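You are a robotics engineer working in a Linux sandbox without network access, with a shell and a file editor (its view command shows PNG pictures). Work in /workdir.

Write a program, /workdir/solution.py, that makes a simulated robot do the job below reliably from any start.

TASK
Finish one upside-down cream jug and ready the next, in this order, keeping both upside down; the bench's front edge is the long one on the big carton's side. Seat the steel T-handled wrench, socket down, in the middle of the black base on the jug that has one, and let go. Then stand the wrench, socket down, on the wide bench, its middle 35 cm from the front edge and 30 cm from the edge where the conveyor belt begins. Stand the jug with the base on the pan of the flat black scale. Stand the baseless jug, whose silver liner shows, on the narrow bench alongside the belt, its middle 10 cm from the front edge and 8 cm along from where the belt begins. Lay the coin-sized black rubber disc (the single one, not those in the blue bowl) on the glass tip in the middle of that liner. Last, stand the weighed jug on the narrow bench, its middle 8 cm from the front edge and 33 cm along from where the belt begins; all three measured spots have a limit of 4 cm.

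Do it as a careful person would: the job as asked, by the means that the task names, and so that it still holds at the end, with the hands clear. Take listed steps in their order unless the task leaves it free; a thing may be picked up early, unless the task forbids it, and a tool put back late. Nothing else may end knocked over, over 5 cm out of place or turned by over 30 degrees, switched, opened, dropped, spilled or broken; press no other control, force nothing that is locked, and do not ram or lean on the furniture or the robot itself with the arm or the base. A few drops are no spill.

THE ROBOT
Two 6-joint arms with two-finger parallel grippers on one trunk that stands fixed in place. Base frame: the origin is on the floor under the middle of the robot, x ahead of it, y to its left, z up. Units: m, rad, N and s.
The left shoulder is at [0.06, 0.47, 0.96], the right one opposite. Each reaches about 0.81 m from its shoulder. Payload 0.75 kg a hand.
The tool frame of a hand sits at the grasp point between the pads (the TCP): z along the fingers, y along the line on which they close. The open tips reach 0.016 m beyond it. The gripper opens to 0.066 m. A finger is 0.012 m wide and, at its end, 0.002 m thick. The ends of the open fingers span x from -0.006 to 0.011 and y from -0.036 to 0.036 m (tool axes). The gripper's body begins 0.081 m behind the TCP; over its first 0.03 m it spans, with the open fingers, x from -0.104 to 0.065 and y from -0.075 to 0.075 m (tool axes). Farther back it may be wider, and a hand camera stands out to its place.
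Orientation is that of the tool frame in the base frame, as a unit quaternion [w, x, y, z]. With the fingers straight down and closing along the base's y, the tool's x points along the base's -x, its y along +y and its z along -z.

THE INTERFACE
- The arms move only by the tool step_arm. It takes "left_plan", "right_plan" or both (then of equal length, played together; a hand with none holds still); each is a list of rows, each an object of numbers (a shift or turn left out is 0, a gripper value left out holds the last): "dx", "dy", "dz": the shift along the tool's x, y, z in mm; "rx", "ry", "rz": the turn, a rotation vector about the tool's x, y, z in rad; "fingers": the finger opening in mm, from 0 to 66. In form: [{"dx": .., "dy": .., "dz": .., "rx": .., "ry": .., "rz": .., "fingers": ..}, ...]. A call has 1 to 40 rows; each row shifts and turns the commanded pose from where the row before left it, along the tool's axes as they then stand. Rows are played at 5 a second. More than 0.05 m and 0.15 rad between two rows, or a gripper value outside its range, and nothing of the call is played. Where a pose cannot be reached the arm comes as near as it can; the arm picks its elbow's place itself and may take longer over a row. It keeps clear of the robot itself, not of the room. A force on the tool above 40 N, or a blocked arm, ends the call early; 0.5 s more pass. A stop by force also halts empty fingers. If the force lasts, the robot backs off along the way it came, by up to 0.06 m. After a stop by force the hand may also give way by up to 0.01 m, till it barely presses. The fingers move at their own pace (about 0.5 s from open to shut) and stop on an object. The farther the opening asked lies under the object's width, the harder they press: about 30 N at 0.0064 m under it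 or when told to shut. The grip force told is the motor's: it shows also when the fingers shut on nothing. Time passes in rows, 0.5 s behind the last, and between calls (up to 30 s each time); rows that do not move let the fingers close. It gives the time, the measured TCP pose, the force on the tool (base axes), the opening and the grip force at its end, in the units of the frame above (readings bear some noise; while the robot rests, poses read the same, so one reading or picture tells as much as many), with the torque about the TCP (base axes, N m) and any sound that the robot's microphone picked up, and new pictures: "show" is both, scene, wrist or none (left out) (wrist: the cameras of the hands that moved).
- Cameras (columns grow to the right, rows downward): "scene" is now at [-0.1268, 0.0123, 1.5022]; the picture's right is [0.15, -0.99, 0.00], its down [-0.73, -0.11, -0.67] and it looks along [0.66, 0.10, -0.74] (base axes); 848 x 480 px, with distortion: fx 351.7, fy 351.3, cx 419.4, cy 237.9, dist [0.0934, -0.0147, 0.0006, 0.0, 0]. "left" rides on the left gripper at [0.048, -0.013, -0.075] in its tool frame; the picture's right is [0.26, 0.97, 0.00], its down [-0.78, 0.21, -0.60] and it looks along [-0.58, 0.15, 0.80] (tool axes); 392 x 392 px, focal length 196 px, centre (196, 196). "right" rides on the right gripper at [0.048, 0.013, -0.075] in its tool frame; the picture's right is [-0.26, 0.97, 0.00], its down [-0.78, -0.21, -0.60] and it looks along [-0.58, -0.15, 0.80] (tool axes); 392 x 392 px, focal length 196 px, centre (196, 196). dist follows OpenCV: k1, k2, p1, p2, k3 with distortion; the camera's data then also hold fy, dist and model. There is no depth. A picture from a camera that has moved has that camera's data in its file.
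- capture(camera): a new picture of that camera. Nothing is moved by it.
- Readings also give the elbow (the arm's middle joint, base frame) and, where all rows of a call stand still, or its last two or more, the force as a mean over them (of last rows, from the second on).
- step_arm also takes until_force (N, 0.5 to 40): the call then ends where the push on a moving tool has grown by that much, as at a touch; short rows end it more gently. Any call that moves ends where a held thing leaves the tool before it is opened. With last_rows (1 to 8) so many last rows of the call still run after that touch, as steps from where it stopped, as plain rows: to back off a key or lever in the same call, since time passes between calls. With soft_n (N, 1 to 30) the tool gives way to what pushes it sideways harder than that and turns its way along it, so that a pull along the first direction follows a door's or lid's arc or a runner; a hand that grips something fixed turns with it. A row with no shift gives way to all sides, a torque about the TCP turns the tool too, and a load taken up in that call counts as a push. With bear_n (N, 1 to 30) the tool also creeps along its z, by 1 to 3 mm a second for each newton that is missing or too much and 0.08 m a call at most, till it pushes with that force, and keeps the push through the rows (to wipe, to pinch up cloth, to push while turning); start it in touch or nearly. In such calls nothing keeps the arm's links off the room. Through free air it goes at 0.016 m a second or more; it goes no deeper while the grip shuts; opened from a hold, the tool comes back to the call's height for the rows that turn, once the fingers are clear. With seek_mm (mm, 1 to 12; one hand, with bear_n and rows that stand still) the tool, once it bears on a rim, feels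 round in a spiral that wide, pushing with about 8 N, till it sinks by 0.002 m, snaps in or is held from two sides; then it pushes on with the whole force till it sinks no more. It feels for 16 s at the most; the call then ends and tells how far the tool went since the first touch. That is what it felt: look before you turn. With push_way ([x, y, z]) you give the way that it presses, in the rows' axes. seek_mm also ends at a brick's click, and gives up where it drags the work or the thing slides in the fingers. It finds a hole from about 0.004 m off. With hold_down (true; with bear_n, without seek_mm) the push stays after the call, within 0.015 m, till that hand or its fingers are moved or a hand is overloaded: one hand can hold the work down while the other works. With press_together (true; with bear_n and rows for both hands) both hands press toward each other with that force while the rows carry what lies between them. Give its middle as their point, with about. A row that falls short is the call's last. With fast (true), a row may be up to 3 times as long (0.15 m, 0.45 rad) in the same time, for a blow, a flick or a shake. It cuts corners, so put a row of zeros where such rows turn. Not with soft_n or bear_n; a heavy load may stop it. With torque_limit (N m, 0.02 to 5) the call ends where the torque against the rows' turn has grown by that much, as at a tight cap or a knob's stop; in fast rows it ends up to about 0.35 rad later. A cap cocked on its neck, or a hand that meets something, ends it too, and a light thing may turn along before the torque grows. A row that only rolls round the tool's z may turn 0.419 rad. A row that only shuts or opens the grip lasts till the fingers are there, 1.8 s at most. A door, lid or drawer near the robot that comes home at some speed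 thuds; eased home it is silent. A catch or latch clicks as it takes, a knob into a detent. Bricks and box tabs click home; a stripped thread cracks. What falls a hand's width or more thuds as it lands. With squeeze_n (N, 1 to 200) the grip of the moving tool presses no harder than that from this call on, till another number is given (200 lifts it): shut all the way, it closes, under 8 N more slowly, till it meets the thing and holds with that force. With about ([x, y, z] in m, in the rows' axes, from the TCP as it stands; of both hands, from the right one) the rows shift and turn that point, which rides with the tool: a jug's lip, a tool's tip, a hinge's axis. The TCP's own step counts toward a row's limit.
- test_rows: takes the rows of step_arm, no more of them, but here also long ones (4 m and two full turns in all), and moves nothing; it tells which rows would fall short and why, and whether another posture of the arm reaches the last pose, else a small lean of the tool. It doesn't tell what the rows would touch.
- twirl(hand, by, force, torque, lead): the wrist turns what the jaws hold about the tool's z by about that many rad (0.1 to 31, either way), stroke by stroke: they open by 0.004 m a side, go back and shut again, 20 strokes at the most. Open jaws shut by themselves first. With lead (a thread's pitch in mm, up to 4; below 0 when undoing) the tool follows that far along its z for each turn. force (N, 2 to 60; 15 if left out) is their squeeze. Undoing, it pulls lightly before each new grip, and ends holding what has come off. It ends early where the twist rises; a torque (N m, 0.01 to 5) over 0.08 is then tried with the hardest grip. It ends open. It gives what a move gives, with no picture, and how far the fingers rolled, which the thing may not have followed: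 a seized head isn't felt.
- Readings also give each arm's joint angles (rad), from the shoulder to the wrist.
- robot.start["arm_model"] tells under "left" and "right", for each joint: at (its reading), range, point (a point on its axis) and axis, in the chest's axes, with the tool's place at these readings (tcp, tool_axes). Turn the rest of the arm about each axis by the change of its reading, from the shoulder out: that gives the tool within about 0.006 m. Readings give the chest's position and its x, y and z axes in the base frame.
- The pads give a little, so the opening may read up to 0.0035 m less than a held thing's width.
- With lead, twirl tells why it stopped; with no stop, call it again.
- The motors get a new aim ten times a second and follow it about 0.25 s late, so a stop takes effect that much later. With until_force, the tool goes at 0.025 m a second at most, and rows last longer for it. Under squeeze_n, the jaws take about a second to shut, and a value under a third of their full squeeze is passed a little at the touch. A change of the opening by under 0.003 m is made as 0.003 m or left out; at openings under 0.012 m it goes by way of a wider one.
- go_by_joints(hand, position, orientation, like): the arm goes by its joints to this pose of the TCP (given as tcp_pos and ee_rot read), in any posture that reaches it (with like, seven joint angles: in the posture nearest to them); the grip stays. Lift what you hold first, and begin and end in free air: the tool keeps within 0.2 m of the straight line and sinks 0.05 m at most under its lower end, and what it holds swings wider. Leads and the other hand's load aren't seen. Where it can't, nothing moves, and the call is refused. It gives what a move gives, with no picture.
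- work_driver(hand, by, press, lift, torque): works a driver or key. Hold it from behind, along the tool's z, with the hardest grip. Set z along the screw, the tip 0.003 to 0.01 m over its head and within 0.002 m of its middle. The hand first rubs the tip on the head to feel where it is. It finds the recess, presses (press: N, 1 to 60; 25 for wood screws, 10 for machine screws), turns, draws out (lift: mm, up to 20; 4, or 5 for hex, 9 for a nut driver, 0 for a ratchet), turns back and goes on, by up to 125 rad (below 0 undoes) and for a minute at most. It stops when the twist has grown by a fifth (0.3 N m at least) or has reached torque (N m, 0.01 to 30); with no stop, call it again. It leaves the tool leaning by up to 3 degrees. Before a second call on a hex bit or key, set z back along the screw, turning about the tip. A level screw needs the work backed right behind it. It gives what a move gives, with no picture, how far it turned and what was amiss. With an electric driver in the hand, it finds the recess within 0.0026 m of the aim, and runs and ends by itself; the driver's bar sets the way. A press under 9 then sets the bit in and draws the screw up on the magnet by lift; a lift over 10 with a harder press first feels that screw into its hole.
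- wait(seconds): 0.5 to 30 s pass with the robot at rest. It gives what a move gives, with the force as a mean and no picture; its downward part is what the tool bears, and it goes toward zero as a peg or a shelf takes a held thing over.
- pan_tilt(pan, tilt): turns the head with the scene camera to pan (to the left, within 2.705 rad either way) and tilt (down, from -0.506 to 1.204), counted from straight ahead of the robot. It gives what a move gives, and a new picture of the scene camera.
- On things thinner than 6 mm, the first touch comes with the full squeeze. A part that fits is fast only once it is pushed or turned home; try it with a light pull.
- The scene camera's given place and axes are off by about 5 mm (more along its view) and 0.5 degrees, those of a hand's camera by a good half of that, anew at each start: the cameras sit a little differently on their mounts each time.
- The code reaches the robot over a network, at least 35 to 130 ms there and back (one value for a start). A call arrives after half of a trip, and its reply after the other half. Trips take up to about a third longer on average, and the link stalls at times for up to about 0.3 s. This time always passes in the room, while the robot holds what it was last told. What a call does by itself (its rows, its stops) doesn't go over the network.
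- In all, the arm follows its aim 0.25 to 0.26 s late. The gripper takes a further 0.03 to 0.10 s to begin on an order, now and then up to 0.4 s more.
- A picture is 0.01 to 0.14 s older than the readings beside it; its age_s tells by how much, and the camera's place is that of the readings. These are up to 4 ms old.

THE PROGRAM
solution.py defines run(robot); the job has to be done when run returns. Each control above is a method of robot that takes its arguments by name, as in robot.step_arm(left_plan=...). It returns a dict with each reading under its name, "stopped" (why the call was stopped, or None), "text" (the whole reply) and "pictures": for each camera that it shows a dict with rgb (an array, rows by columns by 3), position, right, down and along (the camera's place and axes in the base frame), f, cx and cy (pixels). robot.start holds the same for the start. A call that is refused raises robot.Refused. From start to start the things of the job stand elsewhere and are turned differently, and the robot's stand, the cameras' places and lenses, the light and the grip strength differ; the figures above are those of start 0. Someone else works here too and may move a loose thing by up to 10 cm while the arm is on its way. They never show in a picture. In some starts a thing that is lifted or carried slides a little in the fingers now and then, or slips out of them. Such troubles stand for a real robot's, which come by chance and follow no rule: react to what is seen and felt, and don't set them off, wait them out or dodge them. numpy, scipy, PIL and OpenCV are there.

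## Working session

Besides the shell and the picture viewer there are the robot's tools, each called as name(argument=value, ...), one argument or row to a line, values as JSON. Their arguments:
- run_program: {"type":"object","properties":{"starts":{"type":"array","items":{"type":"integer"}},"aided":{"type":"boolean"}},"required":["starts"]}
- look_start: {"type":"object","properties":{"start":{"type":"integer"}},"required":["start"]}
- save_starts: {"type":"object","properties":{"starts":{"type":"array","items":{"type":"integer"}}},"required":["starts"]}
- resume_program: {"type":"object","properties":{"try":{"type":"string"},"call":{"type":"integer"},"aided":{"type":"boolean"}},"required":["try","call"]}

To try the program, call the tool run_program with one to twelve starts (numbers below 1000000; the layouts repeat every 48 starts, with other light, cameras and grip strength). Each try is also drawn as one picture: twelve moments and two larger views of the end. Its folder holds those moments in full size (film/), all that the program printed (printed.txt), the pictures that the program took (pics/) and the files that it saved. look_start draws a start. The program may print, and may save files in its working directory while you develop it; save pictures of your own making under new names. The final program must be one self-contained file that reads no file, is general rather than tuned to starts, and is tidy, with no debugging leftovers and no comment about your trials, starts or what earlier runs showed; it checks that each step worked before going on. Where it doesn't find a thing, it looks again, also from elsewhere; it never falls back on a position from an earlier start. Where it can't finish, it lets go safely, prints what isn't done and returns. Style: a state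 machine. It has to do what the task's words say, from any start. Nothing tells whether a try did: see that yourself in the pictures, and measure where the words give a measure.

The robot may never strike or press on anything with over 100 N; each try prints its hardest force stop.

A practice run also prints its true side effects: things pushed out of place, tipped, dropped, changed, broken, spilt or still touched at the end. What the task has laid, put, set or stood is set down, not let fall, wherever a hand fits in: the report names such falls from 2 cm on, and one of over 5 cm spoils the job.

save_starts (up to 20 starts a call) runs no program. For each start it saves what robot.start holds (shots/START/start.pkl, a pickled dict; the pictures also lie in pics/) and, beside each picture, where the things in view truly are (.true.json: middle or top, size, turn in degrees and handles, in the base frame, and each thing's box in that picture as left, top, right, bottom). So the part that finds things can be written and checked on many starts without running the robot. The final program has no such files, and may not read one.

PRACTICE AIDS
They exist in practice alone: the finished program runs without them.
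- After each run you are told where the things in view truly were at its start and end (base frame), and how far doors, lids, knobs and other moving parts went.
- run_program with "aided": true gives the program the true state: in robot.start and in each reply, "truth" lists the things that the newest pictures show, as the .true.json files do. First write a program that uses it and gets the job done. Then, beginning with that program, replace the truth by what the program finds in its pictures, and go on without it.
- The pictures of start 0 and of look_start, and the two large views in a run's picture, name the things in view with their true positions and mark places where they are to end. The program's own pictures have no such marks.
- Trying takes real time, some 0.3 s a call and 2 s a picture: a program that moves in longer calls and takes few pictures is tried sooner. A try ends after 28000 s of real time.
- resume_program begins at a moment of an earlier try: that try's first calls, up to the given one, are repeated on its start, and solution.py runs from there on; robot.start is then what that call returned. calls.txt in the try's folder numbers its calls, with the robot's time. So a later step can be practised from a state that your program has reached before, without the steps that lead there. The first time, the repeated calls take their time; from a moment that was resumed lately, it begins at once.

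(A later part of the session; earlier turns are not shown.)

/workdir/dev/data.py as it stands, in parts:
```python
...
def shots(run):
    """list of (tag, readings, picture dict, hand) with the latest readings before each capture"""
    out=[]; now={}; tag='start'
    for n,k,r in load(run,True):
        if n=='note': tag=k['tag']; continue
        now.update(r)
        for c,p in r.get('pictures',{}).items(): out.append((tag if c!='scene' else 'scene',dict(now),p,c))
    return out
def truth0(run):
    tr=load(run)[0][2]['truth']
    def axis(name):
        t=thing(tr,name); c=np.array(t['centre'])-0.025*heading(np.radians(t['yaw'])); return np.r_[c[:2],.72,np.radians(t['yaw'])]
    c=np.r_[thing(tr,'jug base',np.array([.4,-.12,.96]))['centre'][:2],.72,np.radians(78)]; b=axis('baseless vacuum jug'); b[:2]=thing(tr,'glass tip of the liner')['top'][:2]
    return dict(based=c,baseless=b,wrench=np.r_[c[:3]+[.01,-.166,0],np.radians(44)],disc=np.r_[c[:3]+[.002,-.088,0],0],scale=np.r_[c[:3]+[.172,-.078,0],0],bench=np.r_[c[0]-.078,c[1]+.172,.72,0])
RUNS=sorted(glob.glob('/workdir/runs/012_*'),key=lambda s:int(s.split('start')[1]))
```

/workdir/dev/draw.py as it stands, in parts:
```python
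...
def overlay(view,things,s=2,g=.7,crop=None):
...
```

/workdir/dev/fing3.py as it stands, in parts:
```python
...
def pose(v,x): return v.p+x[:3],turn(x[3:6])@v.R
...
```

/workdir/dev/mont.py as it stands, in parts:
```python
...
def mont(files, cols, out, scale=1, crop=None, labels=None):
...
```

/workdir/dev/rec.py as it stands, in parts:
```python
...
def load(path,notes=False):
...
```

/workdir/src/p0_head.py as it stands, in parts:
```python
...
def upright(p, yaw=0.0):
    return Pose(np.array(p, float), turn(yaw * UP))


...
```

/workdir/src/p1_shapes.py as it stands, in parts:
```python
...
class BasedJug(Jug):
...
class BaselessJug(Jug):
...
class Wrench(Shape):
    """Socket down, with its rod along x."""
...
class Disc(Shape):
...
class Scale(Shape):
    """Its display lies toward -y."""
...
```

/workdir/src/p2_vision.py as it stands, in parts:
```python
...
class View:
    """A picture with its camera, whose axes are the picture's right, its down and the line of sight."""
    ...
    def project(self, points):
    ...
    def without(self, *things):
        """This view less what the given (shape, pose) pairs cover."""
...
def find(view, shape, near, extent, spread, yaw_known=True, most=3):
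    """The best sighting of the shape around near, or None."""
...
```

```bash
cd /workdir && cat src/p2_vision.py dev/t_scene.py dev/draw.py dev/data.py dev/rec.py
```

```text
# ---------------------------------------------------------------- seeing

class View:
    """A picture with its camera, whose axes are the picture's right, its down and the line of sight."""

    def __init__(self, picture, pose=None):
        u, _, vt = np.linalg.svd(np.array([picture["right"], picture["down"], picture["along"]], float).T)
        self.pose = pose or Pose(np.array(picture["position"], float), u @ vt)
        self.focal = np.array([picture["f"], picture.get("fy", picture["f"])], float)
        self.centre = np.array([picture["cx"], picture["cy"]], float) - 0.5
        self.distortion = np.array(picture.get("dist", np.zeros(5)), float)
        self.rgb = picture["rgb"]
        self.image = np.log(cv2.GaussianBlur(picture["rgb"][..., :2].astype(np.float32), (0, 0), 0.7) + 12)
        soft = cv2.GaussianBlur(self.image, (0, 0), 1.1)
        self.slopes = np.dstack([cv2.Sobel(soft, cv2.CV_32F, *way, scale=0.125) for way in ((1, 0), (0, 1))])
        self.free = np.pad(np.ones(np.subtract(self.image.shape[:2], 6), np.uint8), 3)

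    def project(self, points):
        q = self.pose.local(points)
        depth = np.maximum(q[..., 2], 1e-3)
        x, y = q[..., 0] / depth, q[..., 1] / depth
        if self.distortion.any():
            k1, k2, p1, p2, k3 = self.distortion
            r2 = np.minimum(x * x + y * y, 3.0)
            g = 1 + r2 * (k1 + r2 * (k2 + r2 * k3))
            x, y = x * g + 2 * p1 * x * y + p2 * (r2 + 2 * x * x), y * g + p1 * (r2 + 2 * y * y) + 2 * p2 * x * y
        return np.stack([x, y], -1) * self.focal + self.centre

    def sample(self, image, pixels):
        flat = np.clip(pixels, -1e4, 1e4).astype(np.float32).reshape(-1, 2)
        sheet = np.pad(flat, ((0, 512 - len(flat) % 512), (0, 0))).reshape(-1, 512, 2)
        values = cv2.remap(image, sheet, None, cv2.INTER_LINEAR).reshape((-1,) + image.shape[2:])
        return values[:len(flat)].reshape(pixels.shape[:-1] + image.shape[2:])

    def sees(self, pixels):
        return self.sample(self.free, pixels) > 0

    def colour(self, points):
        """Median logarithms of red and green at those of the points that are in view."""
        pixels = self.project(points)
        values = self.sample(self.image, pixels)[self.sees(pixels)]
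        return np.median(values, 0) if len(values) else np.full(2, np.nan)

    def hide(self, points, margin=3):
        """Takes the hull of the points out of the part of the picture that is looked at."""
        points = points[self.pose.local(points)[:, 2] > 0.004]
        if len(points) > 2:
            hull = cv2.convexHull(np.clip(self.project(points), -3000, 3000).round().astype(np.int32))
            cv2.fillPoly(self.free, [hull], 0)
            cv2.polylines(self.free, [hull], True, 0, 2 * margin)

    def without(self, *things):
        """This view less what the given (shape, pose) pairs cover."""
        view = copy(self)
        view.free = self.free.copy()
        for shape, pose in things:
            eye = pose.local(self.pose.p)
            view.hide(pose.put(shape.round_outline(eye)[:, :3]))
            view.hide(pose.put(shape.turning_outline(eye)[:, :3]))
        return view

    def lay(self, rows, pose):
        """Pixels of an outline, and its outward normals in the picture."""
        points = pose.put(rows[:, :3])
        pixels = self.project(points)
        along = self.project(points + 1e-4 * rows[:, 3:6] @ pose.R.T) - pixels
        outward = self.project(points + 1e-4 * rows[:, 6:9] @ pose.R.T) - pixels
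        normals = unit(along[:, ::-1] * [1, -1])
        return pixels, normals * np.where((normals * outward).sum(1) < 0, -1, 1)[:, None]

    def match(self, rows, pose, shifts):
        """For each shift of the pose, how many of the outline's points lie on a slope of their kind."""
        normals = self.lay(rows, pose)[1]
        pixels = self.project(pose.put(rows[:, :3]) + shifts[:, None])
        slopes = self.sample(self.slopes, pixels)
        across = slopes[..., :2] * normals[:, :1] + slopes[..., 2:] * normals[:, 1:]
        along = slopes[..., :2] * normals[:, 1:] - slopes[..., 2:] * normals[:, :1]
        fit = step_of(across, rows[:, 9:]) - 0.7 * step_of(along, np.zeros(2))
        return (np.clip(fit / 0.05, -0.5, 1) * self.sees(pixels)).sum(1)

    def edges(self, pixels, normals, contrast, reach):
        """How far along each normal the best edge of its kind lies, and how much it is to be trusted."""
        steps = np.arange(-reach - 1, reach + 1.01, 0.5)
        at = pixels[:, None] + normals[:, None] * steps[:, None]
        values, seen = self.sample(self.image, at), self.sees(at)
        slope = step_of(values[:, 2:] - values[:, :-2], contrast[:, None]) * (seen[:, 2:] & seen[:, :-2])
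        before, here, after, offsets = slope[:, :-2], slope[:, 1:-1], slope[:, 2:], steps[2:-2]
        peaks = np.where((here >= after) & (here > before) & seen[:, 4:] & seen[:, :-4], np.maximum(here, 0), 0)
        best = np.argmax(np.sqrt(peaks) * (1 - 0.5 * (offsets / reach) ** 2), 1)
        a, b, c, peak = (part[np.arange(len(pixels)), best] for part in (before, here, after, peaks))
        between = np.clip(0.25 * (a - c) / np.minimum(a - 2 * b + c, -1e-6), -0.5, 0.5)
        return offsets[best] + between, np.clip(peak / 0.04 - 0.5, 0, 1) * self.sees(pixels)


def step_of(change, contrast):
    """The size of a change of colour, counted with its sign where a kind of contrast is expected."""
    red, green = change[..., 0], change[..., 1]
    return np.where(contrast.any(-1), red * contrast[..., 0] + green * contrast[..., 1], 0.6 * np.hypot(red, green))


class Sighting(NamedTuple):
    pose: Pose
    share: float    # of the outline in view that lies on edges
    count: int      # points of the outline that lie on edges


def fit(view, shape, pose, spread, expected=None, reaches=(6, 4, 2.5, 2, 1.5)):
    """Moves the pose till the outline lies on the picture's edges.

    spread: how far it may lie from the expected pose, as shifts of the shape's top and as turns."""
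    expected, spread, top = expected or pose, np.array(spread, float), shape.top * UP
    for reach in reaches:
        rows = shape.outline(pose.local(view.pose.p))
        pixels, normals = view.lay(rows, pose)
        offsets, trust = view.edges(pixels, normals, rows[:, 9:], reach)
        targets = pixels + normals * offsets[:, None]
        for _ in range(3):
            points, pivot = pose.put(rows[:, :3]), pose.put(top)
            pixels = view.project(points)
            miss = ((targets - pixels) * normals).sum(1)
            pull = np.stack([((view.project(points + 1e-5 * e) - pixels) * normals).sum(1) * 1e5 for e in np.eye(3)], 1)
            J = np.hstack([pull, np.cross(points - pivot, pull)]) * spread
            weight = trust / (1 + (miss / max(0.5, reach / 4)) ** 2)
            off = np.r_[pivot - expected.put(top), turn_of(pose.R @ expected.R.T)] / spread
            step = spread * np.linalg.solve(J.T @ (J * weight[:, None]) + np.eye(6), J.T @ (weight * miss) - off)
            pose = pose.turned(step[3:], pivot).shifted(step[:3])
    count = int(((trust > 0.5) & (np.abs(miss) < 0.9)).sum())
    return Sighting(pose, count / max(view.sees(pixels).sum(), 1), count)


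def search(view, shape, near, extent, turns, most):
    """The poses that suit the picture best: up to extent (x, y, z) from near, turned by one of the turns."""
    step = 2.5 * length(near.put(shape.top * UP) - view.pose.p) / view.focal[0]
    tiles = np.ceil(np.array(extent[:2]) / 0.04).astype(int)
    half = np.r_[extent[:2] / tiles, extent[2]]
    shifts = grid(*[np.linspace(-h, h, 2 * int(h / s + 0.5) + 1) * (h > s / 2) for h, s in zip(half, (step, step, 2 * step))])
    rough = []
    for middle in grid(*[h * np.arange(1 - n, n, 2) for h, n in zip(half, (*tiles, 1))]):
        pose = near.shifted(middle)
        scores = view.match(shape.outline(pose.local(view.pose.p), turning_part=False), pose, shifts)
        rough.append((scores.max(), pose, scores))
    found, is_round = [], len(shape.round_outline(AHEAD + UP)) > 0
    for best, pose, scores in sorted(rough, key=lambda tile: -tile[0])[:2 * most if is_round else None]:
        good = np.argsort(-scores)[:12 if is_round else None]
        for angle in turns:
            turned = pose.turned(angle * UP, pose.p)
            rows = shape.outline(turned.local(view.pose.p), round_part=False)
            total = scores[good] + view.match(rows, turned, shifts[good])
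            found.append((total.max(), turned.shifted(shifts[good[total.argmax()]])))
    poses = []
    for _, pose in sorted(found, key=lambda item: -item[0]):
        if len(poses) < most and all(length(pose.p - other.p) > 3 * step or abs(wrap(pose.yaw() - other.yaw())) > 0.5
                                     for other in poses):
            poses.append(pose)
    return poses


def find(view, shape, near, extent, spread, yaw_known=True, most=3):
    """The best sighting of the shape around near, or None."""
    turns = np.arange(0, shape.symmetry, 0.09) if not yaw_known else np.arange(-0.12, 0.13, 0.06)
    best = None
    for pose in search(view, shape, near, np.array(extent, float), turns if shape.symmetry else [0.0], most):
        expected = Pose(np.r_[pose.p[:2], near.p[2]], pose.R)
        seen = fit(view, shape, pose, spread, expected)
        if shape.has_colour(view, seen.pose) and (not best or seen.share * seen.count > best.share * best.count):
            best = seen
    return best
import sys,time; sys.path.insert(0,'dev')
from data import shots,truth0,RUNS
from draw import *; from mont import mont
np.set_printoptions(linewidth=200,suppress=True,precision=1)
SH=dict(based=BasedJug(),baseless=BaselessJug(),wrench=Wrench(),disc=Disc())
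ims=[]
for r in RUNS:
    v=View([s for s in shots(r) if s[0]=='scene'][1][2]); T=truth0(r); got=[]; line=r[-7:]
    for n,sh in SH.items():
        t=time.time(); b=T['bench']
        s=find(v.without(*got) if n in('wrench','disc') else v,sh,upright([b[0]+.2,b[1]-.1,.72]),(.2,.5,0),[.02,.02,.002,.005,.005,.2],False,most=5)
        got.append((sh,s.pose)); line+=f' | {n} {(s.pose.p-T[n][:3])[:2]*1000} {np.degrees(wrap(s.pose.yaw()-T[n][3],sh.symmetry or 1e-9)):.0f} {s.share:.2f} {s.count} {time.time()-t:.1f}s'
    print(line); c=v.project(T['based'][:3]+[.05,.03,.12]); ims.append(overlay(v,got,2.4,crop=(c[0]-165,c[1]-85,c[0]+155,c[1]+85)))
mont(ims[:6],2,'view/a.png')
from job import *
def overlay(view,things,s=2,g=.7,crop=None):
    im=np.uint8(255*(view.rgb[...,::-1]/255.)**g); im=np.where(view.free[...,None]>0,im,(im*.6+[70,0,0]).astype(np.uint8))
    im=cv2.resize(im,None,fx=s,fy=s,interpolation=cv2.INTER_CUBIC)
    for shape,pose in things:
        rows=shape.outline(pose.local(view.pose.p)); px,n=view.lay(rows,pose); off,tr=view.edges(px,n,rows[:,9:],1.5)
        for u,o,t,v in zip(px,off,tr,view.sees(px)):
            if v: cv2.circle(im,tuple(np.int32((u+.5)*s*8-4)),9,(0,200,0) if t>.5 and abs(o)<.9 else (0,0,255),-1,cv2.LINE_AA,3)
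    if crop is not None: im=im[int(crop[1]*s):int(crop[3]*s),int(crop[0]*s):int(crop[2]*s)]
    return np.ascontiguousarray(im)
import sys,glob; sys.path.insert(0,'/workdir/dev')
from rec import *
import numpy as np
from base import *
def shots(run):
    """list of (tag, readings, picture dict, hand) with the latest readings before each capture"""
    out=[]; now={}; tag='start'
    for n,k,r in load(run,True):
        if n=='note': tag=k['tag']; continue
        now.update(r)
        for c,p in r.get('pictures',{}).items(): out.append((tag if c!='scene' else 'scene',dict(now),p,c))
    return out
def truth0(run):
    tr=load(run)[0][2]['truth']
    def axis(name):
        t=thing(tr,name); c=np.array(t['centre'])-0.025*heading(np.radians(t['yaw'])); return np.r_[c[:2],.72,np.radians(t['yaw'])]
    c=np.r_[thing(tr,'jug base',np.array([.4,-.12,.96]))['centre'][:2],.72,np.radians(78)]; b=axis('baseless vacuum jug'); b[:2]=thing(tr,'glass tip of the liner')['top'][:2]
    return dict(based=c,baseless=b,wrench=np.r_[c[:3]+[.01,-.166,0],np.radians(44)],disc=np.r_[c[:3]+[.002,-.088,0],0],scale=np.r_[c[:3]+[.172,-.078,0],0],bench=np.r_[c[0]-.078,c[1]+.172,.72,0])
RUNS=sorted(glob.glob('/workdir/runs/012_*'),key=lambda s:int(s.split('start')[1]))
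import pickle, cv2, numpy as np, time, copy
def pack(r):
    r=dict(r); r.pop('text',None) if len(r.get('text',''))>3000 else None
    P={}
    for k,c in r.get('pictures',{}).items():
        c=dict(c); c['rgb']=cv2.imencode('.png',c['rgb'],[cv2.IMWRITE_PNG_COMPRESSION,1])[1]; P[k]=c
    r['pictures']=P
    return r
def unpack(r):
    for c in r.get('pictures',{}).values():
        if c['rgb'].ndim<3: c['rgb']=cv2.imdecode(c['rgb'],cv2.IMREAD_COLOR)
    return r
class Rec:
    def __init__(s,robot):
        s.robot=robot; s.start=robot.start; s.Refused=robot.Refused; s.f=open('log.pkl','wb'); s.n=0
        s.last=robot.start; s.truth=robot.start.get('truth')
        pickle.dump(('start',{},pack(robot.start)),s.f)
    def __getattr__(s,name):
        def call(**kw):
            r=getattr(s.robot,name)(**kw); s.n+=1; s.last=r
            if 'truth' in r: s.truth=r['truth']
            pickle.dump((name,kw,pack(r)),s.f); s.f.flush()
            return r
        return call
    def note(s,tag,**kw):
        pickle.dump(('note',dict(tag=tag,**kw),{}),s.f); s.f.flush()
def load(path,notes=False):
    import os
    if os.path.isdir(path): path+='/log.pkl'
    out=[]
    with open(path,'rb') as f:
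        while True:
            try: n,k,r=pickle.load(f)
            except EOFError: break
            if n=='note' and not notes: continue
            out.append((n,k,unpack(r)))
    return out
def thing(truth,name,near=None):
    T=[t for t in truth if t['name']==name]
    if near is not None: T.sort(key=lambda t:np.linalg.norm(np.array(t.get('centre',t.get('top')))[:len(near)]-near))
    return T[0] if T else None
```

```bash
cd /workdir && cat dev/base.py dev/arm.py dev/ex.py dev/show.py
```

```text
import numpy as np
import cv2
from scipy.spatial.transform import Rotation

UP = np.array([0.0, 0.0, 1.0])
SHOULDER = {"left": np.array([0.06, 0.47, 0.96]), "right": np.array([0.06, -0.47, 0.96])}
UPPER_ARM, UPPER_BEND, FOREARM, HAND = 0.30585, 0.196, 0.3, 0.1997
LIMITS = np.array([[-3.054, 3.054], [-1.815, 1.221], [0.035, 3.106], [-3.054, 3.054], [-1.832, 2.199], [-3.054, 3.054]])
MIRROR = {"left": np.array([-1, 1, 1, -1, 1, -1.0]), "right": np.ones(6)}


def unit(v):
    v = np.asarray(v, float)
    return v / np.linalg.norm(v, axis=-1, keepdims=True)


def wrap(a, period=2 * np.pi):
    return (a + period / 2) % period - period / 2


def turn(vec):
    return cv2.Rodrigues(np.asarray(vec, float))[0]


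def turn_of(R):
    return Rotation.from_matrix(R).as_rotvec()


def rot_y(a):
    return turn([0, a, 0])


def rot_z(a):
    return turn([0, 0, a])


def heading(a):
    return np.array([np.cos(a), np.sin(a), 0.0])


def from_quat(q):
    return Rotation.from_quat([q[1], q[2], q[3], q[0]]).as_matrix()


def tool_axes(yaw, lean=0.0):
    """Fingers down, leaning forward toward the heading yaw, closing across it; the camera is behind."""
    return rot_z(yaw) @ rot_y(np.pi - lean)


def forward(hand, q):
    a, s, e, r1, p, r2 = q * MIRROR[hand]
    Ra = rot_z(a)
    elbow = SHOULDER[hand] + UPPER_ARM * (Ra @ rot_y(s + UPPER_BEND))[:, 2]
    Rf = Ra @ rot_y(s + e)
    wrist = elbow + FOREARM * Rf[:, 2]
    R = Rf @ rot_z(r1) @ rot_y(p) @ rot_z(r2)
    return wrist + HAND * R[:, 2], R, elbow, wrist


def inverse(hand, p, R, near=None):
    """Elbow-up joint angles for a tool pose, or None beyond reach; near picks the wrist's posture."""
    w = p - HAND * R[:, 2] - SHOULDER[hand]
    d = np.linalg.norm(w)
    if not 0.12 < d < UPPER_ARM + FOREARM - 0.002:
        return None
    a, slope = np.arctan2(w[1], w[0]), np.arctan2(np.hypot(w[0], w[1]), w[2])
    s = slope - np.arccos((UPPER_ARM**2 + d * d - FOREARM**2) / (2 * UPPER_ARM * d)) - UPPER_BEND
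    f = slope + np.arccos((FOREARM**2 + d * d - UPPER_ARM**2) / (2 * FOREARM * d))
    M = (rot_z(a) @ rot_y(f)).T @ R
    r1, bend, r2 = np.arctan2(M[1, 2], M[0, 2]), np.arccos(np.clip(M[2, 2], -1, 1)), np.arctan2(M[2, 1], -M[2, 0])
    ways = [np.array([a, s, f - s, r1, bend, r2]) * MIRROR[hand],
            np.array([a, s, f - s, wrap(r1 + np.pi), -bend, wrap(r2 + np.pi)]) * MIRROR[hand]]
    if near is None:
        return min(ways, key=lambda q: abs(q[3]))
    for q in ways:
        q[[3, 5]] = near[[3, 5]] + wrap(q[[3, 5]] - near[[3, 5]])
    return min(ways, key=lambda q: np.abs(q - near)[3:].sum())


def joint_margin(q):
    return -1.0 if q is None else min((q - LIMITS[:, 0]).min(), (LIMITS[:, 1] - q).min())


def jacobian(hand, q):
    p, R = forward(hand, q)[:2]
    moved = [forward(hand, q + 1e-5 * e) for e in np.eye(6)]
    return np.array([np.r_[m[0] - p, turn_of(m[1] @ R.T)] for m in moved]).T * 1e5
from base import *


class Trouble(Exception):
    """A step did not work; the state machine looks again and retries."""


class Link:
    """The robot and its latest readings."""

    def __init__(self, robot):
        self.robot = robot
        self.now = dict(robot.start)

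    def call(self, name, **arguments):
        reply = getattr(self.robot, name)(**arguments)
        self.now.update(reply)
        return reply


class Arm:
    """Moves one arm so that the read pose, not only the commanded one, follows a path.

    Each joint trails its command by a dead band of friction. The middle of the band is learnt from
    the readings, and the command leads the joint by half the band in the direction of travel."""

    def __init__(self, link, hand):
        self.link, self.hand = link, hand
        self.aim = self.pose()
        self.middle = np.zeros(6)

    def read(self, name):
        return self.link.now[f"{self.hand}_{name}"]

    def pose(self):
        return np.array(self.read("tcp_pos"), float), from_quat(self.read("ee_rot"))

    def joints(self):
        return np.delete(np.array(self.read("joint angles"), float), 2)

    def width(self):
        return self.read("gripper_width")

    def lag(self):
        q = self.joints()
        commanded = inverse(self.hand, *self.aim, q)
        return self.middle.copy() if commanded is None else q - commanded

    def band(self, q):
        p, _, _, wrist = forward(self.hand, q)
        reach = np.hypot(*((p + wrist) / 2 - SHOULDER[self.hand])[:2])
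        return np.array([0.003, 0.005 + 0.028 * reach, 0.008, 0.005, 0.005, 0.002])

    def send(self, poses, fingers=None, rest=0, **options):
        rows = []
        for p, R in poses:
            shift, spin = self.aim[1].T @ (p - self.aim[0]), turn_of(self.aim[1].T @ R)
            parts = int(max(np.linalg.norm(shift) / 0.045, np.linalg.norm(spin) / 0.14)) + 1
            for k in range(parts):
                step = turn(spin * k / parts).T @ shift * 1000 / parts
                rows.append(dict(zip(("dx", "dy", "dz", "rx", "ry", "rz"), np.r_[step, spin / parts].tolist())))
            self.aim = (p, R)
        rows += [{"dx": 0.0} for _ in range(rest)]
        if fingers is not None:
            rows[0]["fingers"] = float(np.clip(fingers * 1000, 0, 66))
        for first in range(0, len(rows), 40):
            reply = self.link.call("step_arm", **{self.hand + "_plan": rows[first:first + 40]}, **options)
            if reply["stopped"]:
                self.aim, self.middle = self.pose(), np.zeros(6)
                raise Trouble(f"{self.hand} arm stopped: {reply['stopped']}")

    def follow(self, path, lead=1.0, **options):
        """Plays a list of joint angles, one a row."""
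        before, lag = self.joints(), self.lag()
        q, way, poses = before, np.zeros(6), []
        for goal in path:
            moving = np.abs(goal - q) > 0.0015
            way = np.where(moving, np.sign(goal - q), way)
            q = np.where(moving, goal, q)
            lag = np.where(way == 0, lag, self.middle - way * self.band(goal) * lead)
            poses.append(forward(self.hand, goal - lag)[:2])
        self.send(poses, **options)
        after, lag, band = self.joints(), self.lag(), self.band(path[-1])
        slid = (after - before) * way > 0.004
        self.middle = np.where(slid, lag + way * band, np.clip(self.middle, lag - band, lag + band))

    def plan(self, poses, speed=0.2, spin=0.8, start=None):
        """Joint angles along straight lines through the poses, eased in and out; None if out of reach."""
        q = self.joints() if start is None else start
        poses = [forward(self.hand, q)[:2]] + list(poses)
        legs = [(a[0], a[1], b[0] - a[0], turn_of(a[1].T @ b[1])) for a, b in zip(poses, poses[1:])]
        ends = np.cumsum([max(np.linalg.norm(d) / speed, np.linalg.norm(w) / spin, 1e-3) for _, _, d, w in legs])
        t = np.linspace(0, 1, int(ends[-1] * 7.5) + 3)[1:]
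        path = []
        for s in np.interp(t * t * (3 - 2 * t) * ends[-1], np.r_[0, ends], np.arange(len(legs) + 1)):
            k = min(int(s), len(legs) - 1)
            p, R, d, w = legs[k]
            q = inverse(self.hand, p + d * (s - k), R @ turn(w * (s - k)), q)
            if joint_margin(q) < 0.01:
                return None
            path.append(q)
        return path

    def move(self, *poses, speed=0.2, spin=0.8, lead=1.0, **options):
        path = self.plan(poses, speed, spin)
        if path is None:
            raise Trouble(f"{self.hand} arm cannot reach {np.round(poses[-1][0], 3)}")
        self.follow(path, lead, **options)

    def swing(self, q, pace=0.6, **options):
        """Goes by the joints, at about pace rad/s."""
        start = self.joints()
        t = np.linspace(0, 1, int(np.max(np.abs(q - start) * [1.5, 1.5, 1.2, 0.7, 0.8, 0.7]) / pace * 7.5) + 3)[1:]
        self.follow([start + (q - start) * s for s in t * t * (3 - 2 * t)], **options)

    def settle(self, p, R, within=0.0012, tries=6, speed=0.04):
        """Corrects until the read pose is there; tells whether it is."""
        for k in range(tries + 1):
            now = self.pose()
            if np.linalg.norm(now[0] - p) < within and np.linalg.norm(turn_of(now[1].T @ R)) < 10 * within:
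                return True
            if k < tries:
                self.move((p, R), speed=speed, spin=8 * speed, lead=1.0 if k < 3 else 0.8)
        return False

    def grip(self, opening, force=200, rest=5):
        self.send([], fingers=opening, rest=rest, squeeze_n=force)
        return self.width()
# helpers for experiments
import sys
from arm import *; from rec import *; from vis import *
np.set_printoptions(linewidth=200,suppress=True,precision=4)
class Ex:
    def __init__(s,robot):
        sys.stdout=open('out.txt','w',buffering=1)
        s.r=Rec(robot); s.link=Link(s.r); s.L=Arm(s.link,'left'); s.R=Arm(s.link,'right')
    def cap(s,c): return s.link.call('capture',camera=c)
    def say(s,a,tag=''):
        p,R=a.pose(); print(s.r.n,tag,a.hand[0],p,'F',a.read('wrist_force'),'T',a.read('ft_torque'),'w',a.width(),a.read('grip_force'),'lag',np.round(a.lag()*1000))
    def th(s,name,near=None): return thing(s.r.truth,name,None if near is None else np.array(near))
    def tell(s,*names):
        for n in names:
            t=s.th(n,[.45,-.15,.96]); print('    ',n,t and (t['centre'],t['yaw'],t['tilt'],t['foot_top_z']))
    def park(s):
        s.L.move((np.array([.28,.47,1.15]),tool_axes(0))); s.R.move((np.array([.28,-.55,1.15]),tool_axes(0)))
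        s.link.call('pan_tilt',pan=0,tilt=0.8)
    def fingers(s):
        for a,y in ((s.L,.33),(s.R,-.3)):
            a.move((np.array([.4,y,1.1]),tool_axes(0.2*(y<0),0.1)),rest=2)
            for w in (.066,.045,.025):
                a.grip(w); s.cap(a.hand)
            a.grip(.066)
        s.L.move((np.array([.28,.47,1.15]),tool_axes(0)))
    def truepose(s,a):
        """position error at the TCP and rotation error, from the known scene"""
        import cal2; from cal1 import fmask
        a.send([],rest=2); r=s.cap(a.hand); v=View(r['pictures'][a.hand]); fmask(v,a.hand)
        T=cal2.truthT(s.r.start['truth']); x,sh,_,_=cal2.fit(v,T,np.load('/workdir/dev/dims.npy'))
        p,R=a.pose(); dR=turn(x[3:]); dp=v.p+x[:3]+dR@(p-v.p)-p
        print('true-read',np.round(dp*1000,1),np.round(np.degrees(x[3:]),1),round(sh,2)); return dp,dR
import sys,glob,os; sys.path.insert(0,'dev')
from rec import *; from mont import mont
# usage: show.py run cols scale n1 n2 ...   (call numbers; suffix s/l/r picks camera)
run=sys.argv[1]
if run=='last': run=max(glob.glob('runs/*/'),key=os.path.getmtime)
elif not run.startswith('runs'): run=glob.glob('runs/'+run+'*')[0]
L=load(run); cols=int(sys.argv[2]); sc=float(sys.argv[3]); ims=[];lab=[]
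if len(sys.argv)==4: print([f"{i}{c[0]}" for i,(n,k,r) in enumerate(L) for c in r.get('pictures',{})]); sys.exit()
for a in sys.argv[4:]:
    i=int(a.rstrip('slr'))
    for c,p in L[i][2]['pictures'].items():
        if a[-1].isdigit() or a[-1]==c[0]:
            im=np.uint8(255*(p['rgb'][...,::-1]/255.)**.75)
            if c=='scene': im=cv2.resize(im[100:380,270:620],(490,392),interpolation=cv2.INTER_CUBIC)[:,49:441]
            ims.append(im); lab.append(f'{i}{c[0]}')
mont(ims,cols,'view/a.png',scale=sc,labels=lab)
```

View /workdir/start0/pics/000_scene.png

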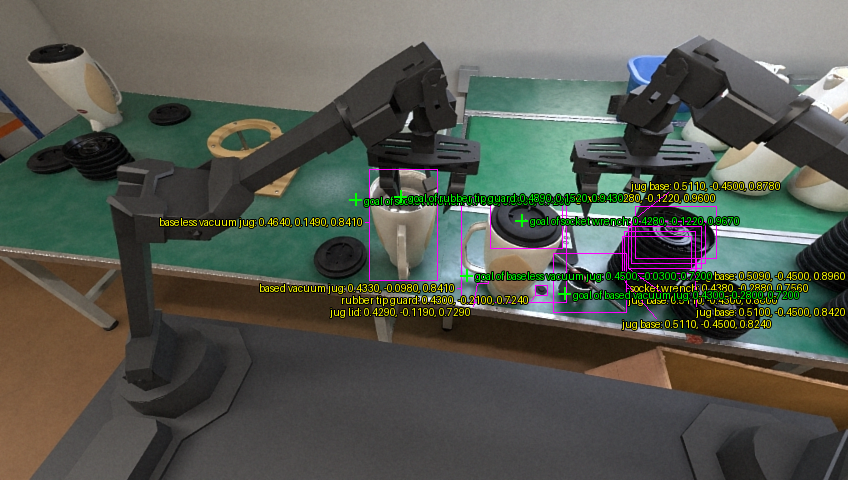

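```bash
cd /workdir && cat dev/fing3.py dev/rect.py dev/mont.py && python3 dev/show.py 012_start2 1 1 && python3 - <<'E'
import sys; sys.path.insert(0,'dev')
from data import *
L=load(RUNS[2]); 
for t in L[0][2]['truth']: print({k:v for k,v in t.items() if k not in('box','picture')})
E
```

```text
import sys; sys.path.insert(0,'dev')
from vis import *; from data import *; import pickle, viz
from mont import mont
np.set_printoptions(linewidth=200,suppress=True,precision=1)
def toolview(r,pic,h):
    v=View(pic); p=np.array(r[h+'_tcp_pos']); R=from_quat(r[h+'_ee_rot'])
    v.p=R.T@(v.p-p); v.R=R.T@v.R; v.w=r[h+'_gripper_width']; v.h=h
    return v
# points (x, y beyond half opening, z) in mm: B, C, A, D, tip a, tip b, rail
d0=np.array([0.4,-.4,18.8, -23.9,6.2,-49.8,  7.9,-2.3,18.2, 15.5,15,-20, 7.5,0,18, .5,0,18,  26,0,-81])
SD=np.array([10,10,.01]*4+[.01,10,10]*2+[10,.01,.01])
N=[24,16,3]; ND=len(d0)
def model(d,w):
    P=d.reshape(-1,3)/1000; M=[]
    for s in (1,-1):
        m=np.array([1,s,1]); o=np.array([0,w/2,0]); Q=(P+o)*m
        for (a,b,t0,t1,n,sg) in ((0,1,.04,.85,24,-1),(2,3,.06,.62,16,1),(4,5,.25,.75,3,-1)):
            M.append(line(Q[a]+(Q[b]-Q[a])*t0,Q[a]+(Q[b]-Q[a])*t1,unit(Q[b]-Q[a]),n,sg*s))
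    return np.vstack(M)
def nrm(v,M,P):
    uv=v.project(M[:,:3],P); t=v.project(M[:,:3]+1e-4*M[:,3:6],P)-uv
    return uv,unit(t[:,::-1]*[1,-1])*M[:,6:]
def pose(v,x): return v.p+x[:3],turn(x[3:6])@v.R
SP=np.array([.003]*3+[.005]*3)
def fit(v,d,x0,reaches):
    M=model(d,v.w); im=v.log.mean(2)
    def outl(x):
        uv,n=nrm(v,M,pose(v,x)); return uv,uv+n,np.ones(len(M))
    if x0 is None:
        g=cv2.GaussianBlur(im,(0,0),1.5); n=nrm(v,M,pose(v,np.zeros(6)))[1]
        X=np.stack(np.meshgrid(*[np.arange(-9,9.1,1.)]*3),-1).reshape(-1,3)/1000
        uv=v.project(M[:,:3]-X[:,None]); sc=np.minimum(v.sample(g,uv+2.5*n)-v.sample(g,uv-2.5*n),.6).sum(1)
        x0=np.r_[X[sc.argmax()],0,0,0]
    x,sh,n=fit_edges(v,im,outl,x0,SP,reaches=reaches,prior=np.zeros(6),weak=.08)
    return x,sh,outl
G=[]
for run in RUNS:
    S=shots(run)
    for h in ('left','right'):
        V=[toolview(s[1],s[2],h) for s in S if s[3]==h and s[0] in('finger','park','start')]
        big=[v for v in V if v.w>.06]; big[-1].log=np.max([v.log for v in big],0)
        G.append([[big[-1]]+[v for v in V if v.w<.06],None])
d=d0.copy()
for it in range(6):
    obs=[]
    for gi,g in enumerate(G):
        if it==2: g[1]=None
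        for v in g[0]:
            x,sh,outl=fit(v,d,g[1],(8,6) if it==0 else (5,4) if it<3 else (3,2))
            if v is g[0][0]: g[1]=x; g.append(sh); g.append(x)
            uv,o,_=outl(x); l=fit_edges.last; obs.append((gi,v,l['found'],o-uv,l['trust']*(sh>(.5 if it>1 else .0))))
    def res(z):
        out=[(z[:ND]-d0)/SD]
        for gi,v,f,n,t in obs: out.append(((v.project(model(z[:ND],v.w)[:,:3],pose(v,z[ND+6*gi:][:6]/1000))-f)*n).sum(1)*t)
        return np.concatenate(out+[z[ND:]/1000/np.tile(SP,len(G))])
    z=np.concatenate([d]+[g[1]*1000 for g in G])
    for _ in range(4):
        r0=res(z); J=np.zeros((len(r0),len(z)))
        for k in range(ND): e=np.zeros(len(z)); e[k]=1e-3; J[:,k]=(res(z+e)-r0)/1e-3
        own=np.concatenate([np.full(ND,-1)]+[np.full(86,o[0]) for o in obs]+[np.repeat(np.arange(len(G)),6)])
        for k in range(6):
            e=np.zeros(len(z)); e[ND+k::6]=1e-3; c=(res(z+e)-r0)/1e-3; m=own>=0; J[np.where(m)[0],ND+6*own[m]+k]=c[m]
        w=1/(1+(r0/.7)**2); w[:ND]=1; w[-6*len(G):]=1
        z=z-np.linalg.solve(J.T@(J*w[:,None]),J.T@(w*r0))
    d=z[:ND]
    for i,g in enumerate(G): g[1]=z[ND+6*i:][:6]/1000
    X=np.array([g[1] for g in G])*1000
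    print(d,'mean',X.mean(0),'sd',X.std(0),np.median([g[-2] for g in G]).round(2),np.sort([g[-2] for g in G])[:4].round(2).tolist(),'res',np.median(np.abs(r0[r0!=0])).round(2))
print('single - all',(np.array([g[-1] for g in G])*1000-X).std(0),(np.array([g[-1] for g in G])*1000-X).mean(0))
for h in (0,1): print('hand',h,X[h::2].mean(0),np.mean([g[0][0].p for g in G[h::2]],0)*1000)
print(X[:8])
pickle.dump((d,X),open('dev/fing3.pkl','wb'))
ims=[]
for g,k in ((G[1],0),(G[1],1),(G[8],2)):
    v=g[0][k]; x,sh,outl=fit(v,d,g[1],(2,)); im=viz.up(dict(rgb=v.rgb),1.5,.7)
    for u in outl(g[1])[0]: cv2.circle(im,tuple(np.int32((u+.5)*1.5)),1,(0,0,255),-1)
    ims.append(im)
mont(ims,3,'view/a.png')
import sys; sys.path.insert(0,'dev')
from vis import *; from rec import *; import pickle, json
from mont import mont
acc=[]
S=4
r,z=np.meshgrid(np.arange(-100,140,1/S)/1000,np.arange(260,-10,-1/S)/1000)
for i in range(30):
    d=pickle.load(open(f'shots/{i}/start.pkl','rb')); v=View(d['pictures']['scene'])
    tr=json.load(open(f'shots/{i}/pics/000_scene.true.json'))['things']
    c=np.array(thing(tr,'jug base',np.array([.4,-.12,.96]))['centre']); c[2]=.72
    M=np.vstack([ring(.0721,.242,60,1)]); M[:,:3]+=c
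    def outl(x):
        P=(v.p,turn([0,x[0],x[1]])@v.R); return v.project(M[:,:3],P),v.project(M[:,:3]+1e-4*M[:,3:6],P),M[:,6]
    x,sh,n=fit_edges(v,v.log[...,0],outl,[0,0],[.02,.02]); v.R=turn([0,x[0],x[1]])@v.R
    if sh<.6: continue
    P=c+r[...,None]*heading(np.radians(78))+z[...,None]*UP
    acc.append(v.sample(v.rgb,v.project(P)))
print(len(acc))
im=np.median(acc,0).astype(np.uint8)[...,::-1].copy()
for k in range(-100,140,20):
    cv2.line(im,((k+100)*S,0),((k+100)*S,2000),(0,0,255),1); cv2.putText(im,str(k),((k+100)*S+2,12),0,.45,(0,255,255),1)
for k in range(0,260,20):
    cv2.line(im,(0,(260-k)*S),(2000,(260-k)*S),(0,0,255),1); cv2.putText(im,str(k),(2,(260-k)*S-2),0,.45,(0,255,255),1)
cv2.imwrite('view/a.png',im)
import sys, cv2, numpy as np
def mont(files, cols, out, scale=1, crop=None, labels=None):
    ims=[]
    for i,f in enumerate(files):
        im=cv2.imread(f) if isinstance(f,str) else f
        if crop: im=im[crop[1]:crop[3],crop[0]:crop[2]]
        im=cv2.resize(im,None,fx=scale,fy=scale,interpolation=cv2.INTER_CUBIC if scale>1 else cv2.INTER_AREA)
        if labels: cv2.putText(im,str(labels[i]),(4,16),0,0.55,(0,255,255),2)
        ims.append(im)
    h=max(i.shape[0] for i in ims); w=max(i.shape[1] for i in ims)
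    rows=(len(ims)+cols-1)//cols
    M=np.zeros((rows*h,cols*w,3),np.uint8)
    for k,im in enumerate(ims):
        M[k//cols*h:k//cols*h+im.shape[0],k%cols*w:k%cols*w+im.shape[1]]=im
    cv2.imwrite(out,M)
['0s', '0r', '0l', '3s', '5l', '7r', '11l', '14l', '17l', '20l', '24r', '27r', '30r', '33r', '36l', '39l', '43r', '46r', '49r', '52r', '55r', '58r', '60s']
{'name': 'socket wrench', 'centre': [0.438, -0.288, 0.756], 'size': [0.22, 0.07, 0.072], 'yaw': -136.0, 'tilt': 0, 'foot_top_z': [0.72, 0.792], 'handles': [[0.385, -0.339, 0.786], [0.49, -0.237, 0.786]]}
{'name': 'jug base', 'centre': [0.428, -0.122, 0.96], 'size': [0.144, 0.144, 0.028], 'yaw': 78.0, 'tilt': 0, 'foot_top_z': [0.946, 0.974], 'handles': [[0.381, -0.112, 0.971], [0.475, -0.132, 0.971]]}
{'name': 'end bench', 'top': [0.78, 0.8, 0.72], 'size': [1.46, 0.82], 'yaw': -90.0}
{'name': 'based vacuum jug', 'centre': [0.433, -0.098, 0.841], 'size': [0.205, 0.155, 0.242], 'yaw': 78.0, 'tilt': 0, 'foot_top_z': [0.72, 0.962], 'handles': [[0.453, -0.006, 0.827]]}
{'name': 'baseless vacuum jug', 'centre': [0.56, 0.133, 0.841], 'size': [0.205, 0.155, 0.242], 'yaw': -1.0, 'tilt': 0, 'foot_top_z': [0.72, 0.962], 'handles': [[0.654, 0.132, 0.827]]}
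{'name': 'rubber tip guard', 'centre': [0.43, -0.21, 0.724], 'size': [0.029, 0.029, 0.008], 'yaw': -90.0, 'tilt': 0, 'foot_top_z': [0.72, 0.728]}
{'name': 'glass tip of the liner', 'top': [0.535, 0.134, 0.943], 'size': [0.032, 0.032], 'yaw': -121.0}
{'name': 'jug base', 'centre': [0.509, -0.45, 0.896], 'size': [0.144, 0.144, 0.028], 'yaw': -52.0, 'tilt': 180, 'foot_top_z': [0.882, 0.91], 'handles': [[0.471, -0.48, 0.885], [0.547, -0.421, 0.885], [0.509, -0.45, 0.902]]}
{'name': 'jug base', 'centre': [0.511, -0.45, 0.878], 'size': [0.144, 0.144, 0.028], 'yaw': 80.0, 'tilt': 180, 'foot_top_z': [0.864, 0.892], 'handles': [[0.558, -0.459, 0.867], [0.463, -0.441, 0.867], [0.511, -0.45, 0.884]]}
```

```bash
cd /workdir && cat > dev/t_over.py <<'E'
import sys,time; sys.path.insert(0,'dev')
from data import shots,truth0,RUNS
from draw import *; from mont import mont
np.set_printoptions(linewidth=200,suppress=True,precision=1)
SH=dict(based=BasedJug(),baseless=BaselessJug(),wrench=Wrench(),disc=Disc(),scale=Scale())
ims=[]
for k in (0,2,3,5):
    r=RUNS[k]
    v=View([s for s in shots(r) if s[0]=='scene'][1][2]); T=truth0(r); got=[]
    for n,sh in SH.items():
        s=find(v.without(*got) if n in('wrench','disc','scale') else v,sh,upright(T[n][:3],T[n][3]),(.03,.03,0),[.02,.02,.002,.005,.005,.02],True,most=1) 
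        if s is None: print(k,n,'none'); continue
        got.append((sh,s.pose)); print(k,n,(s.pose.p-T[n][:3])*1000,round(s.share,2),s.count, getattr(sh,'darkness',lambda *a:0)(v,s.pose))
    c=v.project(T['based'][:3]+[.05,.03,.12]); ims.append(overlay(v,got,3,crop=(c[0]-150,c[1]-85,c[0]+110,c[1]+85)))
mont(ims,2,'view/a.png')
E
python3 dev/t_over.py
```

```text
0 based [ 0.8 -6.2  5.8] 0.45 115 0.8922968
0 baseless [ 2.2 -6.8  1.9] 0.46 89 0.22117424
0 wrench [  5.1 -13.3   0.3] 0.74 124 0
0 disc [  3.3 -10.   -0. ] 0.96 22 0
0 scale [  8.4 -12.5  -0. ] 0.91 29 0
2 based [-4.  12.5  2.8] 0.46 117 0.65524054
2 baseless [-5.5 13.3  2. ] 0.48 74 0.14075804
2 wrench [-1.1 11.9 -0.1] 0.74 123 0
2 disc [-3.1 15.4 -0.1] 0.88 15 0
2 scale [-5.2 16.6  0. ] 0.94 29 0
3 based [0.9 3.3 4.7] 0.46 115 0.8867235
3 baseless [-2.4  5.2  0.3] 0.4 61 0.17261457
3 wrench [ 6.6 -2.7  0. ] 0.65 109 0
3 disc [ 4.1  1.5 -0. ] 1.0 20 0
3 scale [ 9.2  0.3 -0.1] 0.78 25 0
5 based [-4.4 -6.5  3.2] 0.46 117 0.7222562
5 baseless [-2.8 -6.1  2.2] 0.41 63 0.19667625
5 wrench [-0.7 -8.6 -0. ] 0.6 97 0
5 disc [-1.9 -5.6  0. ] 0.93 13 0
5 scale [-7.6 -8.1  0. ] 0.38 8 0
```

View /workdir/view/a.png

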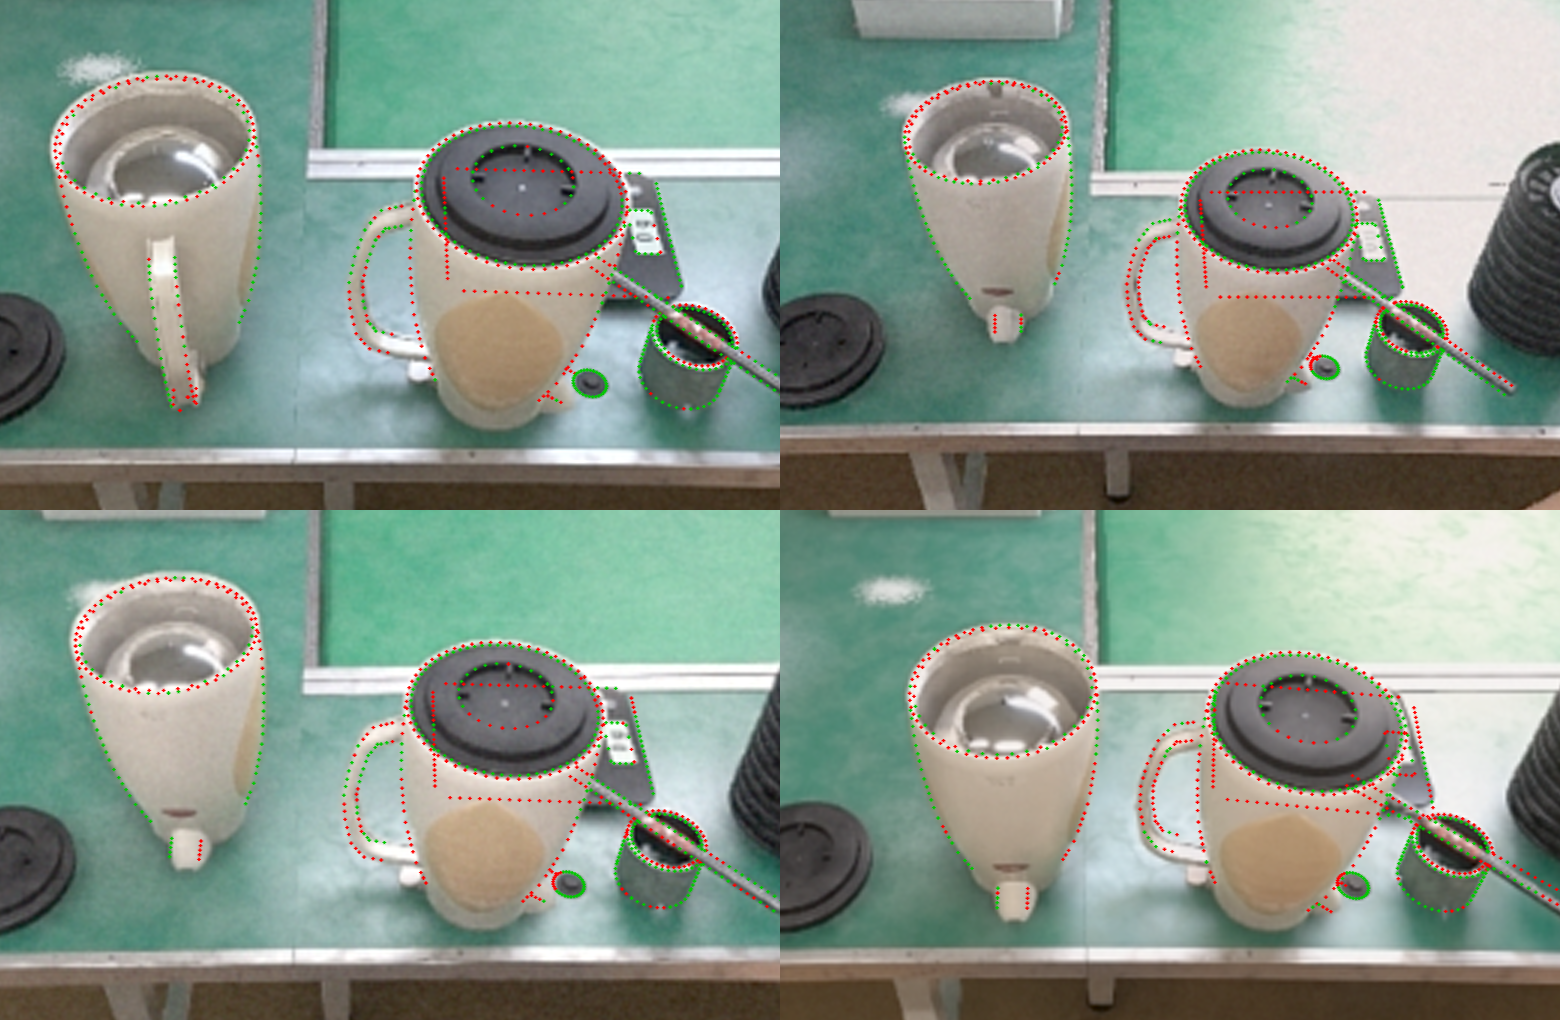

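```bash
cd /workdir && python3 dev/show.py 012_start2 4 1 11l 14l 17l 20l 36l 39l 43r 46r 49r 52r 55r 58r
```

```text
(no output)
```

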